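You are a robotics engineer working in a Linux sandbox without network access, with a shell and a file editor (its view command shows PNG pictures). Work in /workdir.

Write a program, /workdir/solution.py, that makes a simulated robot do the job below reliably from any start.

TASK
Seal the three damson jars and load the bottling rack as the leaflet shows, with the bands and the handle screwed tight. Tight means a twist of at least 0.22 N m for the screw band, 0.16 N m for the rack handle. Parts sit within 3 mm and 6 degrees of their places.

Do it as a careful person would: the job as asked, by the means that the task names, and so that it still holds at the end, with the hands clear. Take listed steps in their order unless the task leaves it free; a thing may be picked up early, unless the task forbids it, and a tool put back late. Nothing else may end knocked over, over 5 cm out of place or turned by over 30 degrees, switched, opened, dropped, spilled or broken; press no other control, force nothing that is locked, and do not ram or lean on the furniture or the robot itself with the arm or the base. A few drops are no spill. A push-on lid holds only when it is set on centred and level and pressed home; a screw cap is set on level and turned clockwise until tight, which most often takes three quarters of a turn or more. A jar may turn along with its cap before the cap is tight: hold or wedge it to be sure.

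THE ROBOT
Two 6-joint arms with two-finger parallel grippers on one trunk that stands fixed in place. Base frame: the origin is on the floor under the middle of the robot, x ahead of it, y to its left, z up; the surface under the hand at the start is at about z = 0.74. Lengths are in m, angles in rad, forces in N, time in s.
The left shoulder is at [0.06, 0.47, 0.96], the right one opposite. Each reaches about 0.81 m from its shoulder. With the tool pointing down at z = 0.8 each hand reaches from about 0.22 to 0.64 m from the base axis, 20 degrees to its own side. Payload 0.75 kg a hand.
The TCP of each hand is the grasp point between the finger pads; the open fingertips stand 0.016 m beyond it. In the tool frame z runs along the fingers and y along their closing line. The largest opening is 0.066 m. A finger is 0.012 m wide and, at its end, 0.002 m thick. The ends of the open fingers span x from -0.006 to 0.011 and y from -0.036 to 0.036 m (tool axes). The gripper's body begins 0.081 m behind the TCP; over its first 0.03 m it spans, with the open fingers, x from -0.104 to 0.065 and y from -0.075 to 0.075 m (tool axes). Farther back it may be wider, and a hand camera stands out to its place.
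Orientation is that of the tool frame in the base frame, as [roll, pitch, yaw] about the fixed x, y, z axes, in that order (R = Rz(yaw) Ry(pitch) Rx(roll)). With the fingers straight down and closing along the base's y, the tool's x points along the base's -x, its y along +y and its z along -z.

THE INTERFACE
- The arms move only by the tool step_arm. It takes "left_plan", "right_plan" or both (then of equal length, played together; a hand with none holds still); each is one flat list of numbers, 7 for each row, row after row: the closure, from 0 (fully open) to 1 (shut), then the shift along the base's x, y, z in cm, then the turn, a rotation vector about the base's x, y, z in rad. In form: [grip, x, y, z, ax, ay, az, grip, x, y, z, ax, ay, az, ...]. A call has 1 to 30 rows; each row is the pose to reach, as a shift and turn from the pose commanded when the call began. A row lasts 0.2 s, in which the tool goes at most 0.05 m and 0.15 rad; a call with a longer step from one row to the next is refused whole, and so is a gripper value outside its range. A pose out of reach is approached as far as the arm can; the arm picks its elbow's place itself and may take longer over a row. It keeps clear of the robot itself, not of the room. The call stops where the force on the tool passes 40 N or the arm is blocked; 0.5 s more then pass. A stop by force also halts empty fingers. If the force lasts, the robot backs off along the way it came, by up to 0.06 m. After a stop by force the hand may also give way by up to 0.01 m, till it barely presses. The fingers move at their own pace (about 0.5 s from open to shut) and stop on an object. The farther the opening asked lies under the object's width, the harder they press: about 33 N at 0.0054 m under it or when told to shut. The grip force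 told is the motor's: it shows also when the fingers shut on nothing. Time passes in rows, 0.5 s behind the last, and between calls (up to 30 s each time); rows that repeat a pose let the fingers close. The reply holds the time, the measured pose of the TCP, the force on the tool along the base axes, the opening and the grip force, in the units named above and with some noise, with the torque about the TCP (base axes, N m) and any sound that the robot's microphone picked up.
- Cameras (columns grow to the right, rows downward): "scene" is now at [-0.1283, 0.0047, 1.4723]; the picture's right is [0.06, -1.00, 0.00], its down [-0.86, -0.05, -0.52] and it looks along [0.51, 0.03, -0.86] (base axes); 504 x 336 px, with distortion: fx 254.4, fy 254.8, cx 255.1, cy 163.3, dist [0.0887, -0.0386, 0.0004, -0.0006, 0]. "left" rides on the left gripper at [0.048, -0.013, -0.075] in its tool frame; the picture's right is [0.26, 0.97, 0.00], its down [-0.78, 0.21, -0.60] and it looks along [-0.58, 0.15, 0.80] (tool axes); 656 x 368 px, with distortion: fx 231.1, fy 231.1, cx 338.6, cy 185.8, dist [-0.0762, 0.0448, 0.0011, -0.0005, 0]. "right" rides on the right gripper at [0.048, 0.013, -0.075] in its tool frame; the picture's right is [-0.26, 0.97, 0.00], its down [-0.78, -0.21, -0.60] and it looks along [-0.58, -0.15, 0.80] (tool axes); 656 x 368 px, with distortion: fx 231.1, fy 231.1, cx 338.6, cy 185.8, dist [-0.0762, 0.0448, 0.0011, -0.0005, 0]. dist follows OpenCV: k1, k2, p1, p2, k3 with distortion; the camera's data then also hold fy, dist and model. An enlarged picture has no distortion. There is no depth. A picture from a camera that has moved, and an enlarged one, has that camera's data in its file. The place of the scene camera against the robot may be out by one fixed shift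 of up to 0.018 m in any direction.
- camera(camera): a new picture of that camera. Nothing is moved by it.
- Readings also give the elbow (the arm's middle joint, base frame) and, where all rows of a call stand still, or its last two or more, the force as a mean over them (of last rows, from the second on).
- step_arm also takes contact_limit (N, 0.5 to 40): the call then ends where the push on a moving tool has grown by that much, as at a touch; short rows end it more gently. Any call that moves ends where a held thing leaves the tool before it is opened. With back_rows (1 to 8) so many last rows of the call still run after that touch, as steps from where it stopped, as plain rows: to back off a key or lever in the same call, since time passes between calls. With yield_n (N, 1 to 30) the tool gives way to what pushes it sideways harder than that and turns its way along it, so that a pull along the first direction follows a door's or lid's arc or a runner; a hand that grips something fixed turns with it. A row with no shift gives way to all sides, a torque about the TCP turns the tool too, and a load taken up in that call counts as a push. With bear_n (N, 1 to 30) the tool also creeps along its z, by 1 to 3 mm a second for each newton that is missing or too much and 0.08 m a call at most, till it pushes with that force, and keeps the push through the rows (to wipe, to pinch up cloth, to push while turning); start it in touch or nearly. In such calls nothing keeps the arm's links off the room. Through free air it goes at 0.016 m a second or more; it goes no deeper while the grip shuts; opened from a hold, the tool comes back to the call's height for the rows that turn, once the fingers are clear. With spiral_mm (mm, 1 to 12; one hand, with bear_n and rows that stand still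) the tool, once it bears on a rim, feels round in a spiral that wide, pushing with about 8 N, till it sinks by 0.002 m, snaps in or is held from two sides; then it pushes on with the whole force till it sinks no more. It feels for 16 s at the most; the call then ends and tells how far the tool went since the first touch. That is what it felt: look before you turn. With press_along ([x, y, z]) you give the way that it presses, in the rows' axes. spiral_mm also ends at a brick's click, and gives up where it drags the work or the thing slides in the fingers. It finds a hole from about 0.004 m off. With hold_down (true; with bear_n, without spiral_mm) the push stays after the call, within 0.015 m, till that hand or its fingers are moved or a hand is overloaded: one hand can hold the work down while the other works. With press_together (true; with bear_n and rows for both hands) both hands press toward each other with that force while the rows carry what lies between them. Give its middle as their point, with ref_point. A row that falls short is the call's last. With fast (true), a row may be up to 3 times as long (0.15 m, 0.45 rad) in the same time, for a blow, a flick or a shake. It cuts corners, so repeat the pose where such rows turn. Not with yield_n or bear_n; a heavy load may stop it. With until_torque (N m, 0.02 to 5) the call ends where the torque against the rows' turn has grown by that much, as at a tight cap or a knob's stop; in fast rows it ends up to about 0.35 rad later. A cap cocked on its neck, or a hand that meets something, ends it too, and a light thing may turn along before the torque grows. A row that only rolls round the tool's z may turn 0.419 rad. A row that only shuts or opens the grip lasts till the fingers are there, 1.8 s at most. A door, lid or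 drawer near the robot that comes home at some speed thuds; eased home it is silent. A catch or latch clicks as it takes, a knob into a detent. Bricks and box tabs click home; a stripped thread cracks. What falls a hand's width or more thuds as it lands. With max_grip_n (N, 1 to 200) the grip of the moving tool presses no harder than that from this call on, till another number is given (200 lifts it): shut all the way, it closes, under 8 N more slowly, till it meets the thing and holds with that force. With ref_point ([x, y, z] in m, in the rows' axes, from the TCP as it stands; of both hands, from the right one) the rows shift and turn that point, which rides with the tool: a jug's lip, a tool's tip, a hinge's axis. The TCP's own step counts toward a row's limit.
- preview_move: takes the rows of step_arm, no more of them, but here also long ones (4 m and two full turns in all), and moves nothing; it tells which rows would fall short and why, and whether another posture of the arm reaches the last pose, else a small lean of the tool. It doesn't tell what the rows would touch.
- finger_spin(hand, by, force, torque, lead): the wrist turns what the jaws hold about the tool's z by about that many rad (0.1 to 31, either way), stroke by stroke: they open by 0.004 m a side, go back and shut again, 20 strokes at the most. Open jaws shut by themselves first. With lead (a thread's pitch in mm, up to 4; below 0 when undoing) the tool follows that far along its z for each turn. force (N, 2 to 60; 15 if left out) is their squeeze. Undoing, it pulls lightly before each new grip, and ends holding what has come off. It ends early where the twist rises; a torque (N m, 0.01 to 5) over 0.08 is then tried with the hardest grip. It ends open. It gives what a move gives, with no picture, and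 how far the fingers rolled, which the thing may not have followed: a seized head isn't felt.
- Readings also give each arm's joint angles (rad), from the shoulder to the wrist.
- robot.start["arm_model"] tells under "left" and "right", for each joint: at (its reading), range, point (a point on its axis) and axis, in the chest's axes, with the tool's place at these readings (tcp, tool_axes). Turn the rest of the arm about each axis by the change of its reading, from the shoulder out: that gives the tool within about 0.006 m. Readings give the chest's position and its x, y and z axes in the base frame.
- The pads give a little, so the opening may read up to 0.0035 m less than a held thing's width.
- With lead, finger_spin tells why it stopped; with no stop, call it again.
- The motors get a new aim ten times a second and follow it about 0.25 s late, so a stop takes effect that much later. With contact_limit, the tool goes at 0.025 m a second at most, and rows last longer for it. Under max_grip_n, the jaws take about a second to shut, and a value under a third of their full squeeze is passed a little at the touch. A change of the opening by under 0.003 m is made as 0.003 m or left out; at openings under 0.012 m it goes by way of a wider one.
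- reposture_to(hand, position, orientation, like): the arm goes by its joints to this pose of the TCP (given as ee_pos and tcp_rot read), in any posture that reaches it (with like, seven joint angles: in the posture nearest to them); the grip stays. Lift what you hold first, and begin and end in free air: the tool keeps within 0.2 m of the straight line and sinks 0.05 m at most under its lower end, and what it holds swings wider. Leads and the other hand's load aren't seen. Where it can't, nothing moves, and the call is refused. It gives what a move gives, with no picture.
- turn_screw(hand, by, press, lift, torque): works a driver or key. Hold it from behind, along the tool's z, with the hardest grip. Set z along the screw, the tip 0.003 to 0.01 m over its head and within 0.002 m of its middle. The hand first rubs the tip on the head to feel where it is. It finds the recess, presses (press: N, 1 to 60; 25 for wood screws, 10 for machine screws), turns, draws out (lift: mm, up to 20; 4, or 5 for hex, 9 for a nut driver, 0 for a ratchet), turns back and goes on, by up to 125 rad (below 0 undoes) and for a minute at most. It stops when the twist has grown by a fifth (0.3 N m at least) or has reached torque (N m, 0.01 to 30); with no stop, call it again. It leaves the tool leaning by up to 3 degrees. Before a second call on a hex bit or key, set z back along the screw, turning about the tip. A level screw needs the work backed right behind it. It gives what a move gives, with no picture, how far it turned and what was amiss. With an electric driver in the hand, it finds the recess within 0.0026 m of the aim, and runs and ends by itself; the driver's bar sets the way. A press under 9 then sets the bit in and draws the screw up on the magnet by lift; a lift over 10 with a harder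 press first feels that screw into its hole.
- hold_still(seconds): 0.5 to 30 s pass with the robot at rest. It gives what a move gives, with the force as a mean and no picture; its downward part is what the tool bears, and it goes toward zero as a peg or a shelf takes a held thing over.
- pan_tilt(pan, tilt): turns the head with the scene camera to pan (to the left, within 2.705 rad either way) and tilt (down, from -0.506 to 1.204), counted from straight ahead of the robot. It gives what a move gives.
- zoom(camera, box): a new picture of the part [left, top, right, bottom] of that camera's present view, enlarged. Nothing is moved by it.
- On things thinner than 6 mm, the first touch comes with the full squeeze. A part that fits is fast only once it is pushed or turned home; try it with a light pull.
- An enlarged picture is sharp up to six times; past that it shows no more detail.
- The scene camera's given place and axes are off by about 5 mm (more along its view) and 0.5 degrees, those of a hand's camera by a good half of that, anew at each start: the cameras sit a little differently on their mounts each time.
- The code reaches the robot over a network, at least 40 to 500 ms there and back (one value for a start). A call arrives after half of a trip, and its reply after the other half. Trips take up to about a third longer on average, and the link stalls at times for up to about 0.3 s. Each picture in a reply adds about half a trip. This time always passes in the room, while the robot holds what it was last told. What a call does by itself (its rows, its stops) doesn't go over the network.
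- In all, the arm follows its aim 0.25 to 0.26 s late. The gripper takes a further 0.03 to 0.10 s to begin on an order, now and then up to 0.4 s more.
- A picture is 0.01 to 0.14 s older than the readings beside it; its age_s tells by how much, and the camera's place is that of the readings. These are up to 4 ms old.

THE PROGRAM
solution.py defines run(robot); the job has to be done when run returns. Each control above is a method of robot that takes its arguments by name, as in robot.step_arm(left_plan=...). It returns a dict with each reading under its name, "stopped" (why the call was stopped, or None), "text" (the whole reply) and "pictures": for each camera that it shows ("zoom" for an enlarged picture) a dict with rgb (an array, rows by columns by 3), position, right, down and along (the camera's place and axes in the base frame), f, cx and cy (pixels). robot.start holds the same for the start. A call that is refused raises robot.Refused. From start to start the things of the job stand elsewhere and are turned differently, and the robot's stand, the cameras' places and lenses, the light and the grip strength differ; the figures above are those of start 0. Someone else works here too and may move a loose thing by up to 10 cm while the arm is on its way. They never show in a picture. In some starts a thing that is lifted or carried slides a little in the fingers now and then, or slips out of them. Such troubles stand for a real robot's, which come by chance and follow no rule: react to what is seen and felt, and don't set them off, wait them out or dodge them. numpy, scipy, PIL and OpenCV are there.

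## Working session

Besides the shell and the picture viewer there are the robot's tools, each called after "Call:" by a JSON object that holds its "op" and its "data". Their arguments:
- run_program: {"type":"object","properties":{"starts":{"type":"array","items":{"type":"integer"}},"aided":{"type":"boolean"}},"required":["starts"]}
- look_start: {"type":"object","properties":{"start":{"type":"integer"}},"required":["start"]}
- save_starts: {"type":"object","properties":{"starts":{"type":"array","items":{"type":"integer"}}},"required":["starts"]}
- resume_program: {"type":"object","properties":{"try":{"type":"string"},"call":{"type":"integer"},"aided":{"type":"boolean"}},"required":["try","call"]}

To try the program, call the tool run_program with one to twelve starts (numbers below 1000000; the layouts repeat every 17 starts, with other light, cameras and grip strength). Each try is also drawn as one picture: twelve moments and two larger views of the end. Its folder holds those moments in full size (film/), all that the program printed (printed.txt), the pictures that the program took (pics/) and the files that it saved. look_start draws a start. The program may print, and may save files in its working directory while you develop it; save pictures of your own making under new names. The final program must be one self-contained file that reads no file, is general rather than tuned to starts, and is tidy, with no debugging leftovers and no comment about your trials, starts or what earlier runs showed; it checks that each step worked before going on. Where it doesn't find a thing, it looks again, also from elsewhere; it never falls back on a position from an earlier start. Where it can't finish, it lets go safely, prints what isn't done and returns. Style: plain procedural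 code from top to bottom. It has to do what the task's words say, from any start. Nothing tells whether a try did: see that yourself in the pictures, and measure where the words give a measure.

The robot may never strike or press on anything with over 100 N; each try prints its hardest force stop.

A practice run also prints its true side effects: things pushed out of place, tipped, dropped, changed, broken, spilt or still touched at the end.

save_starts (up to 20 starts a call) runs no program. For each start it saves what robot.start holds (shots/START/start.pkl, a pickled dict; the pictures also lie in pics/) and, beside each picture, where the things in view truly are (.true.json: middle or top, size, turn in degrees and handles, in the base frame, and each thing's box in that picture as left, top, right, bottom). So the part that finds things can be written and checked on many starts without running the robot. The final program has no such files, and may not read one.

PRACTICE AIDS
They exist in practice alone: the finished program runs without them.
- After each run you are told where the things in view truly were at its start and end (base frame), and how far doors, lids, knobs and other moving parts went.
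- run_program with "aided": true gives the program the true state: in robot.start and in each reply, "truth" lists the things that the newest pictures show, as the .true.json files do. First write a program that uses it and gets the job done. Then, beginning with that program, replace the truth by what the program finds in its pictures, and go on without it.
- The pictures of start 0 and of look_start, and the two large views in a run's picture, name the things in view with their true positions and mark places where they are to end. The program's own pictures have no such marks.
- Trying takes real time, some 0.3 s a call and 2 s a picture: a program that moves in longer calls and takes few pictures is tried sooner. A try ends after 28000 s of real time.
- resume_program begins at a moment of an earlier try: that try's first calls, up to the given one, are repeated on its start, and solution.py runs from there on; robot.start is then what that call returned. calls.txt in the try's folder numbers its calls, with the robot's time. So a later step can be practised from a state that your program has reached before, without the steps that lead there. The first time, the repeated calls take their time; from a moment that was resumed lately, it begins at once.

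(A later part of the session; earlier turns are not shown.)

```bash
cd /workdir && ls && wc -l src/*.py && cat build.sh
```

```text
__pycache__
bak
build.sh
dev
pics
runs
shots
solution.py
src
start0
tmp
   181 src/a_core.py
   300 src/c_vision.py
   182 src/d_motion.py
   155 src/e_space.py
   197 src/f_look.py
    61 src/g_cups.py
   386 src/g_find.py
   268 src/h_plan.py
   283 src/i_hands.py
   292 src/j_steps.py
    86 src/k_main.py
  2391 total
#!/bin/sh
# ./build.sh            -> final solution.py
# [SNAP=file] ./build.sh dev [files] -> with logging (and an experiment's run())
cd /workdir
if [ "$1" = dev ]; then shift; cat src/[a-z]_*.py dev/dbg.py "$@" > solution.py; echo "run = guarded(run)" >> solution.py
  if [ -n "$SNAP" ]; then echo "SNAP = '$(base64 -w0 $SNAP)'" >> solution.py; python3 -c "import pickle,sys;print('resume at call',pickle.load(open('$SNAP','rb'))[2])"; else echo "SNAP = None" >> solution.py; fi
else cat src/[a-z]_*.py > solution.py; fi
python3 -m py_compile solution.py && wc -l solution.py
```

```bash
cd /workdir && cat src/a_core.py src/d_motion.py src/e_space.py
```

```text
"""Seal three damson jars and load the bottling rack as the leaflet shows."""
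import itertools

import cv2
import numpy as np
from scipy.optimize import least_squares
from scipy.spatial.transform import Rotation

# ---------------------------------------------------------------- geometry

TABLE = 0.74
UP = np.array([0.0, 0.0, 1.0])
EYE = np.eye(3)
DOWN = np.diag([-1.0, 1.0, -1.0])


def norm(v):
    return float(np.linalg.norm(v))


def unit(v):
    return np.asarray(v, float) / max(norm(v), 1e-12)


def cross(a, b):
    return np.array([a[1] * b[2] - a[2] * b[1], a[2] * b[0] - a[0] * b[2], a[0] * b[1] - a[1] * b[0]])


def rx(a):
    c, s = np.cos(a), np.sin(a)
    return np.array([[1, 0, 0], [0, c, -s], [0, s, c]])


def ry(a):
    c, s = np.cos(a), np.sin(a)
    return np.array([[c, 0, s], [0, 1, 0], [-s, 0, c]])


def rz(a):
    c, s = np.cos(a), np.sin(a)
    return np.array([[c, -s, 0], [s, c, 0], [0, 0, 1]])


def turn(v):
    """The rotation matrix of a rotation vector."""
    return cv2.Rodrigues(np.asarray(v, float))[0]


def turn_of(R):
    """The rotation vector of a rotation matrix."""
    return Rotation.from_matrix(R).as_rotvec()


def angle(a, b):
    return float(np.arctan2(norm(cross(a, b)), np.dot(a, b)))


def swing(a, b):
    """The smallest rotation that takes direction a to direction b."""
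    axis = cross(a, b)
    if norm(axis) < 1e-9:
        axis = cross(a, [0.6, 0.7, 0.3])
    return turn(unit(axis) * angle(a, b))


def heading(a):
    return np.array([np.cos(a), np.sin(a), 0.0])


def compose(a, b):
    """Poses are (position, rotation) pairs; this is pose b, given in frame a, in a's own frame of reference."""
    return a[0] + a[1] @ b[0], a[1] @ b[1]


def invert(a):
    return -a[1].T @ a[0], a[1].T


def shifted(a, d):
    return a[0] + d, a[1]


# ---------------------------------------------------------------- the arms' kinematics

SIDE = {"left": -1, "right": 1}
OTHER = {"left": "right", "right": "left"}
SHOULDER = {hand: np.array([0.06, -0.47 * s, 0.96]) for hand, s in SIDE.items()}
UPPER_ARM = np.array([0.05955, 0.0, 0.3])
FOREARM = 0.3
WRIST_TO_TCP = 0.1997
LINK_TO_TOOL = np.array([[0, 0, 1.0], [0, 1, 0], [-1, 0, 0]])
# Joint ranges that are used: the elbow stays bent and the wrist stays away from its straight, singular posture.
JOINT_MIN = np.array([-1.2, -1.1, 0.42, -2.9, 0.28, -2.97])
JOINT_MAX = np.array([1.7, 1.21, 2.9, 2.9, 2.12, 2.97])
OVERRUN = np.array([0.05, 0.01, 0.02, 0.05, 0.04, 0.05])  # how far a move that is under way may pass them
MAX_OPENING = 0.066

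ARM = {}


def chain(hand, q):
    """The nominal tool pose at joint angles q, with the joints' axes and a point on each."""
    s, base = SIDE[hand], SHOULDER[hand]
    waist = rz(s * q[0])
    upper = waist @ ry(q[1])
    fore = upper @ ry(q[2] - np.pi / 2)
    rolled = fore @ rx(s * q[3])
    palm = rolled @ ry(q[4]) @ rx(s * q[5])
    elbow = base + upper @ UPPER_ARM
    wrist = elbow + FOREARM * fore[:, 0]
    axes = np.array([s * UP, waist[:, 1], waist[:, 1], s * fore[:, 0], rolled[:, 1], s * palm[:, 0]])
    points = np.array([base, base, elbow, wrist, wrist, wrist])
    return wrist + WRIST_TO_TCP * palm[:, 0], palm @ LINK_TO_TOOL, axes, points


def forward(hand, q):
    return chain(hand, q)[:2]


def inverse(hand, pose):
    """Joint angles for a nominal tool pose, or None where it is out of reach."""
    s, palm = SIDE[hand], pose[1] @ LINK_TO_TOOL.T
    w = pose[0] - WRIST_TO_TCP * palm[:, 0] - SHOULDER[hand]
    out, a, d = np.hypot(w[0], w[1]), norm(UPPER_ARM), norm(w)
    if not 0.05 < d < a + FOREARM - 1e-4:
        return None
    kink = np.arctan2(UPPER_ARM[0], UPPER_ARM[2])
    waist = np.arctan2(w[1], w[0])
    lift = np.arctan2(out, w[2]) - np.arccos((a * a + d * d - FOREARM ** 2) / (2 * a * d)) - kink
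    bend = np.pi - np.arccos((a * a + FOREARM ** 2 - d * d) / (2 * a * FOREARM)) + kink
    M = (rz(waist) @ ry(lift + bend - np.pi / 2)).T @ palm
    return np.array([s * waist, lift, bend, s * np.arctan2(M[1, 0], -M[2, 0]),
                     np.arccos(np.clip(M[0, 0], -1, 1)), s * np.arctan2(M[0, 1], M[0, 2])])


def gravity_levers(q):
    """How hard the arm's weight pulls on each joint, as a lever arm in m."""
    pitch = q[1] + q[2] - np.pi / 2
    upper = UPPER_ARM[0] * np.cos(q[1]) + UPPER_ARM[2] * np.sin(q[1])
    palm = 0.03 * (np.cos(pitch) * np.cos(q[4]) - np.sin(pitch) * np.cos(q[3]) * np.sin(q[4]))
    fore = 0.52 * FOREARM * np.cos(pitch) + palm
    twist = -0.03 * np.cos(pitch) * np.sin(q[3]) * np.sin(q[4])
    nod = 0.03 * (np.cos(pitch) * np.cos(q[3]) * np.cos(q[4]) - np.sin(pitch) * np.sin(q[4]))
    return np.array([0.0, 0.83 * upper + fore, fore, twist, nod, 0.0])


# An arm's errors: joint zeros (6), bending under its weight (6), base shift and turn (6), camera shift and turn (6).
ERROR_SPREAD = np.array([0.02, 0.02, 0.02, 0.03, 0.03, 0.04, 1e-6, 0.03, 0.06, 0.1, 0.1, 1e-6,
                         0.008, 0.008, 0.008, 0.01, 0.01, 0.01, 0.004, 0.004, 0.004, 0.008, 0.008, 0.008])


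def camera_pose(hand, q, errors=None):
    """Where a hand's camera truly is when its arm reads q."""
    e = ARM[hand]["errors"] if errors is None else errors
    p, R = forward(hand, q + e[:6] + e[6:12] * gravity_levers(q))
    B = turn(e[15:18])
    flange = SHOULDER[hand] + e[12:15] + B @ (p - SHOULDER[hand]), B @ R
    mount = ARM[hand]["mount"]
    return compose(flange, (mount[0] + e[18:21], turn(e[21:24]) @ mount[1]))


def tool_pose(hand, q=None):
    """Where the fingers truly are when the arm reads q (by default: now)."""
    return compose(camera_pose(hand, ARM[hand]["q"] if q is None else q), ARM[hand]["fingers"])


def joints_for(hand, pose, margin=0.0):
    """The readings at which the fingers truly have this pose, or None where the arm cannot take it."""
    e, mount = ARM[hand]["errors"], ARM[hand]["mount"]
    camera = compose(pose, invert(ARM[hand]["fingers"]))
    p, R = compose(camera, invert((mount[0] + e[18:21], turn(e[21:24]) @ mount[1])))
    B = turn(-e[15:18])
    q = inverse(hand, (SHOULDER[hand] + B @ (p - SHOULDER[hand] - e[12:15]), B @ R))
    if q is None:
        return None
    q = q - e[:6]
    q = q - e[6:12] * gravity_levers(q)
    q[5] = (q[5] + np.pi) % (2 * np.pi) - np.pi
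    return q if (q > JOINT_MIN + margin).all() and (q < JOINT_MAX - margin).all() else None




# ---------------------------------------------------------------- moving the arms

WORLD = {"parts": [], "boxes": {}, "mishaps": []}
# The joints are springs with friction: N m per rad, and the sag and half dead band in rad (per m of gravity lever).
STIFFNESS = np.array([43.0, 265.0, 227.0, 10.6, 37.1, 10.4])
SAG = np.array([0.0, 0.076, 0.04, 0.45, 0.45, 0.0])
DEAD_BAND = np.array([0.002, 0.008, 0.0065, 0.003, 0.0045, 0.003])
BAND_PER_SAG = np.array([0.0, 0.53, 0.4, 0.0, 0.0, 0.0])
SHOULDER_LAG = 0.075  # further behind its command than this, the shoulder has no torque left to lift the arm
EASY_LOAD, HARD_LOAD = 0.032, 0.035  # the shoulder's sag at which it lifts with ease, and at which it may not lift at all
JOINT_SCATTER = np.array([0.0013, 0.0018, 0.0027, 0.0025, 0.0025, 0.0022])
FAR_OFF = np.array([0.025] * 3 + [0.12] * 3)  # m and rad by which a free tool never misses its goal
NO_PUSH = np.zeros(6)


def read_pose(reply, hand):
    return np.array(reply[hand + "_ee_pos"]), Rotation.from_euler("xyz", reply[hand + "_tcp_rot"]).as_matrix()


def take_readings(reply):
    """Note the jaws' openings and the joint angles; these come in coarse steps, so the tool's pose refines them."""
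    for hand, arm in ARM.items():
        if hand + "_ee_pos" in reply:
            rough, weights = np.delete(reply[hand + "_joint angles"], 2), np.array([6, 6, 6, 0.6, 0.6, 0.6])
            (p, R), (p0, R0) = read_pose(reply, hand), forward(hand, rough)
            J, miss = weights[:, None] * jacobian(hand, rough), weights * np.r_[p - p0, turn_of(R @ R0.T)]
            arm["q"] = rough + np.linalg.solve(J.T @ J + np.eye(6), J.T @ miss)
            arm["width"] = reply[hand + "_gripper_width"]


def order(name, **arguments):
    try:
        reply = getattr(WORLD["robot"], name)(**arguments)
    except WORLD["robot"].Refused as refusal:
        raise RuntimeError(f"{name} was refused: {refusal}") from None
    take_readings(reply)
    return reply


def jacobian(hand, q, point=(0.0, 0.0, 0.0)):
    """How a point of the tool shifts, and the tool turns, with each joint."""
    p, R, axes, points = chain(hand, q)
    return np.vstack([np.cross(axes, p + R @ point - points).T, axes.T])


def aim_for(hand, q, way, push=NO_PUSH):
    """The command that leaves the readings at q, each joint coming its way (1, -1, 0), while the tool exerts push."""
    arm = ARM[hand]
    sag = SAG * gravity_levers(q) - jacobian(hand, q).T @ (push + np.r_[0, 0, arm["weight"], 0, 0, 0]) / STIFFNESS
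    return q - sag - arm["sag"] + way * (DEAD_BAND + BAND_PER_SAG * np.abs(sag) + arm["band"])


def shoulder_load(hand, q, weight):
    """How far (rad) the shoulder sags under the arm and a weight (N) in the hand."""
    return SAG[1] * gravity_levers(q)[1] + weight * norm((forward(hand, q)[0] - SHOULDER[hand])[:2]) / STIFFNESS[1]


def send(hand, aims, **options):
    """Command joint angles one after the other, a row each; steps too long for a row are divided."""
    arm, poses, last = ARM[hand], [], ARM[hand]["aim"]
    for aim in aims:
        a, b = forward(hand, last), forward(hand, aim)
        n = int(max(norm(b[0] - a[0]) / 0.042, norm(turn_of(b[1] @ a[1].T)) / 0.135)) + 1
        poses += [last + (aim - last) * (i + 1) / n for i in range(n)]
        last = aim
    while poses:
        start, plan = forward(hand, arm["aim"]), []
        for aim in poses[:30]:
            p, R = forward(hand, aim)
            plan += [arm["closure"], *(100 * (p - start[0])), *turn_of(R @ start[1].T)]
        reply = order("step_arm", **{hand + "_plan": [float(x) for x in plan]}, **options)
        arm["aim"], poses = poses[:30][-1], poses[30:]
        trouble = reply["stopped"] or any("out of reach" in key for key in reply)
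        if trouble:
            arm["aim"], arm["lost"] = aim_for(hand, arm["q"], 0), True
            raise RuntimeError(f"the {hand} arm was stopped: {reply['stopped'] or 'out of reach'}")
    return reply


def recover_command(hand):
    """After a stop the arm's command is not known; give it an absolute one where it stands."""
    arm = ARM[hand]
    aim = aim_for(hand, np.clip(arm["q"], JOINT_MIN, JOINT_MAX), 0)
    p, R = forward(hand, aim)
    order("reposture_to", hand=hand, position=p.tolist(), orientation=Rotation.from_matrix(R).as_euler("xyz").tolist(),
          like=np.insert(aim, 2, 0.0).tolist())
    arm["aim"], arm["lost"] = aim, False


def drive(hand, path, push=NO_PUSH, free=True, **options):
    """Lead the readings through the joint angles of path. In free air, the miss teaches the arm's sag and friction."""
    arm = ARM[hand]
    at, way, run, aims = arm["q"].copy(), np.zeros(6), np.zeros(6), []
    for q in path:
        step = np.where(np.abs(q - at) > 0.0005, q - at, 0)
        run = np.where(step * run < 0, 0, run) + step
        way = np.sign(run)
        if not aims:
            aims.append(aim_for(hand, at, 0.8 * way, push))
        spare = SHOULDER_LAG - (at - aim_for(hand, at, -1, push))[1]
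        rows = int(max(0.0, -step[1]) / max(0.006, 1.4 * spare)) + 1
        aims += [aim_for(hand, at + step * (i + 1) / rows, way, push) for i in range(rows)]
        at = at + step
    reply = send(hand, aims + [aims[-1], aim_for(hand, at, 0, push)], **options)
    if free and (np.abs(jacobian(hand, at) @ (arm["q"] - at)) > FAR_OFF).any():
        arm["lost"] = True
        raise RuntimeError(f"the {hand} arm has not got where it was sent")
    if free:
        miss = np.clip(arm["q"] - at, -0.01, 0.01) * (np.abs(run) > 0.004)
        arm["sag"] = np.clip(arm["sag"] + 0.2 * miss, -0.015, 0.015)
        arm["band"] = np.clip(arm["band"] - 0.1 * way * miss, -0.5 * DEAD_BAND, DEAD_BAND)
    return reply


def reachable(hand, pose):
    """Joint angles for a pose; where that is just out of reach, the tool leans a little, its wrist towards the shoulder."""
    hinge = unit(cross(pose[1][:, 2], pose[0] - SHOULDER[hand]))
    for lean in (0.0, 0.012, 0.025, 0.04, 0.06, 0.09):
        q = joints_for(hand, (pose[0], turn(lean * hinge) @ pose[1]), -OVERRUN)
        if q is not None:
            return q
    raise RuntimeError(f"the {hand} arm cannot reach there")


def between(a, b, share):
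    """The pose this share of the way from a to b."""
    return a[0] + share * (b[0] - a[0]), turn(share * turn_of(b[1] @ a[1].T)) @ a[1]


def line_to(hand, pose, step):
    """Joint angles along the straight way from the fingers' present pose."""
    start = tool_pose(hand)
    n = int(max(norm(pose[0] - start[0]) / step, norm(turn_of(pose[1] @ start[1].T)) / 0.1)) + 1
    path = [joints_for(hand, between(start, pose, (i + 1) / n)) for i in range(n - 1)]
    return [q for q in path if q is not None] + [reachable(hand, pose)]


def glide(hand, pose, step=0.012, **options):
    return drive(hand, line_to(hand, pose, step), **options)


def settle(hand, pose, point, slack, tries=6, up=UP):
    """Bring a point of the tool to within slack (m along x, y and up, and rad) of its place in pose.

    Every joint that moves adds its own scatter, so each try moves those that give it the best chance.
    """
    goal, scale = pose[0] + pose[1] @ point, np.diag(1 / np.r_[slack, slack[3], 3 * slack[3]])
    scale[:2, 2] = -up[:2] / slack[:2]
    for attempt in range(tries + 1):
        q, now = ARM[hand]["q"], tool_pose(hand)
        miss = scale @ np.r_[goal - now[0] - now[1] @ point, turn_of(pose[1] @ now[1].T)]
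        if norm(miss) < 1 + 0.7 * attempt / tries or attempt == tries:
            return norm(miss)
        J, choices = scale @ jacobian(hand, q, point), []
        for pick in range(1, 64):
            used = np.array([pick >> j & 1 for j in range(6)], bool)
            step = np.zeros(6)
            step[used] = np.linalg.solve(J[:, used].T @ J[:, used] + 100 * np.eye(used.sum()), J[:, used].T @ miss)
            rest, spread = miss - J @ step, (J * used * JOINT_SCATTER ** 2) @ J.T + 0.3 * np.eye(6)
            choices.append((rest @ np.linalg.solve(spread, rest) + np.linalg.slogdet(spread)[1], step))
        drive(hand, [q + min(choices, key=lambda choice: choice[0])[1]])


def set_jaws(hand, width, force=200):
    """Open the jaws to a width, or with width 0 shut them with no more than this force; gives the opening."""
    ARM[hand]["closure"] = float(np.clip(1 - width / MAX_OPENING, 0, 1))
    send(hand, [ARM[hand]["aim"]] * (3 if width else 5), max_grip_n=force)
    return ARM[hand]["width"]


def start_arms(robot):
    WORLD["robot"] = robot
    for hand in SIDE:
        lens = read_view(robot.start["pictures"][hand])
        mount = compose(invert(read_pose(robot.start, hand)), lens["pose"])
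        ARM[hand] = {"lens": lens, "mount": mount, "fingers": invert(mount), "errors": np.zeros(24), "closure": 0.0,
                     "sag": np.zeros(6), "band": np.zeros(6), "weight": 0.0, "lost": True, "held": None}
    take_readings(robot.start)
    for hand in SIDE:
        recover_command(hand)


# ---------------------------------------------------------------- free space

PAD = 0.0023  # the middle of the fingertips lies this far along the tool's x
TIP = 0.016
DECK = (np.array([-0.1, 0.0, 0.7]), EYE), np.array([0.272, 0.8, 0.135])
WALL = (np.array([0.4, -0.82, 1.0]), EYE), np.array([1.0, 0.2, 1.0])
PARK = np.array([0.0, -0.28, 1.85, 0.0, 1.57, 0.0])


def finger_section(back, width, side):
    """The corners of a finger's cross-section this far (mm) behind its tip, in the tool's frame."""
    return [(x / 1e3, side * (width / 2 + y / 1e3), TIP - back / 1e3)
            for x in (-2.6 - 0.385 * back, 7.1 + 0.25 * back) for y in (0.1 * back, min(1.7 + 0.5 * back, 27))]


def hand_spheres(width):
    """Spheres (x, y, z, radius in the tool's frame) that cover the gripper, its camera and the wrist."""
    spheres = []
    for side in (-1, 1):
        for back in (0, 4, 9, 15, 22, 30, 39, 49, 60, 72):
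            a, b, c, d = np.array(finger_section(back, width, side))
            spheres += [(*p, 0.0) for p in (a, b, c, d, (a + c) / 2, (b + d) / 2)]
    body = [(0, y, -85, 23) for y in (-56, -28, 0, 28, 56)] + [(52, y, -82, 17) for y in (-14, 14)]
    body += [(30, 0, -95, 22), (-50, 0, -110, 29), (-80, 0, -112, 31)] + [(0, 0, z, 38) for z in (-120, -160, -200)]
    return np.vstack([spheres, np.array(body) / 1e3])


def part_spheres(kind):
    """Points over a part's outside, as spheres of no size in its own frame."""
    rims = [r * heading(a) + z * UP for _, _, _, r, z0, z1, _ in SHAPE[kind]
            for z in np.linspace(z0, z1, int((z1 - z0) / 0.015) + 2)
            for a in np.linspace(0, 2 * np.pi, 12 if r > 0.01 else 4, endpoint=False)]
    return np.column_stack([rims, np.zeros(len(rims))])


def carried(pose, spheres):
    return np.column_stack([pose[0] + spheres[:, :3] @ pose[1].T, spheres[:, 3]])


def gap_to_part(spheres, kind, pose):
    """The least distance from the spheres to a part; below zero they are in it."""
    P = (spheres[:, :3] - pose[0]) @ pose[1]
    x, y, r_in, r_out, z0, z1 = np.array([t[:6] for t in SHAPE[kind]]).T[:, :, None]
    r = np.hypot(P[:, 0] - x, P[:, 1] - y)
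    dr, dz = np.maximum(r - r_out, np.where(r_in > 0.01, r_in - r, -1)), np.maximum(z0 - P[:, 2], P[:, 2] - z1)
    outside = np.hypot(np.maximum(dr, 0), np.maximum(dz, 0))
    return float((outside + np.minimum(np.maximum(dr, dz), 0) - spheres[:, 3]).min())


def gap_to_box(spheres, pose, half):
    d = np.abs((spheres[:, :3] - pose[0]) @ pose[1]) - half
    return float((np.linalg.norm(np.maximum(d, 0), axis=1) + np.minimum(d.max(1), 0) - spheres[:, 3]).min())


def gap_to_boxes(spheres, *names):
    return min([1.0] + [gap_to_box(spheres, *box) for name in names for box in WORLD["boxes"].get(name, ())])


def gap(spheres, skip=(), enough=0.03):
    """The least distance, up to enough, from the spheres to the things on the table and the room around it."""
    low, high = spheres[:, :3].min(0) - 0.04 - enough, spheres[:, :3].max(0) + 0.04 + enough
    gaps = [enough, gap_to_box(spheres, *DECK) - 0.01, gap_to_box(spheres, *WALL), gap_to_boxes(spheres, *WORLD["boxes"])]
    for part in WORLD["parts"]:
        p = part["pose"][0]
        if not part.get("hand") and not any(part is other for other in skip):
            if (p > low - SIZE[part["kind"]]).all() and (p < high + SIZE[part["kind"]]).all():
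                gaps.append(gap_to_part(spheres, part["kind"], part["pose"]))
    return min(gaps)


def headroom(spheres):
    return float((spheres[:, 2] - spheres[:, 3]).min()) - TABLE


def arm_spheres(hand, q, tool_spheres):
    """Spheres over the forearm and all that the tool carries, at readings q."""
    elbow, wrist = chain(hand, q)[3][2:4]
    forearm = [(*(elbow + share * (wrist - elbow)), 0.04) for share in (0.0, 0.25, 0.5, 0.75)]
    return np.vstack([carried(tool_pose(hand, q), tool_spheres), forearm])


def tool_spheres(hand):
    """The gripper as it is, with the part it holds."""
    spheres, part = hand_spheres(ARM[hand]["width"]), ARM[hand]["held"]
    return spheres if part is None else np.vstack([spheres, carried(part["grip"], part_spheres(part["kind"]))])


def raised(hand, q, height):
    """Joint angles that lift the tool straight up, or where that is out of reach, by the shoulder."""
    pose = tool_pose(hand, q)
    higher = joints_for(hand, shifted(pose, height * UP))
    if higher is not None and np.abs(higher - q).max() < 0.8:
        return higher
    return q - np.array([0, height / max(0.25, norm((pose[0] - SHOULDER[hand])[:2])), 0, 0, 0, 0])


def upright(hand, q):
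    """Joint angles like q at which a jar in the hand is upright."""
    part = ARM[hand]["held"]
    if part is None or part["kind"] != "jar":
        return q
    p, R = tool_pose(hand, q)
    level = joints_for(hand, (p, swing(R @ part["grip"][1][:, 2], UP) @ R))
    return level if level is not None and np.abs(level - q).max() < 1.0 else q


def joint_path(hand, stations):
    """Steps of a row's length from one set of joint angles to the next."""
    path = []
    for a, b in zip(stations, stations[1:]):
        n = int(max(norm(forward(hand, b)[0] - forward(hand, a)[0]) / 0.03, np.abs(b - a).max() / 0.12)) + 1
        path += [upright(hand, a + (b - a) * (i + 1) / n) for i in range(n)]
    return path


def climb(hand, q, level):
    """Joint angles from q straight up, step by step, till the tool is at this level over the table."""
    way = [q]
    while tool_pose(hand, way[-1])[0][2] < TABLE + level and len(way) < 16:
        way.append(raised(hand, way[-1], 0.025))
    return way


def travel(hand, goal):
    """Take the arm to joint angles goal, over whatever stands in the way."""
    if ARM[hand]["lost"]:
        recover_command(hand)
    start, spheres, best = ARM[hand]["q"], tool_spheres(hand), (-np.inf, None)

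    def room(q):
        around = arm_spheres(hand, q, spheres)
        return min(gap(around), headroom(around))

    ends = [(tool_pose(hand, q)[0], min(room(q), 0.02) - 0.002) for q in (start, goal)]
    for level in (0.0, 0.06, 0.1, 0.14, 0.18, 0.22, 0.26, 0.3, 0.34):
        up, down = climb(hand, start, level), climb(hand, goal, level)[::-1]
        path = joint_path(hand, up + up[1:][-1:] + down[:-1][:1] + down)
        rooms = np.array([room(q) for q in path])
        needs = [min([0.02] + [need + 0.3 * norm((tool_pose(hand, q)[0] - p)[:2]) for p, need in ends]) for q in path]
        spare = (rooms - needs).min()
        if spare > best[0] and rooms.min() > min(ends[0][1], ends[1][1], 0.006) - 0.003:
            best = spare, path
        if spare >= 0:
            break
    if best[1] is None:
        raise RuntimeError(f"no free way for the {hand} arm")
    drive(hand, best[1])


def park(hand):
    goal = upright(hand, PARK)
    if np.abs(ARM[hand]["q"] - goal).max() > 0.1:
        travel(hand, goal)
```

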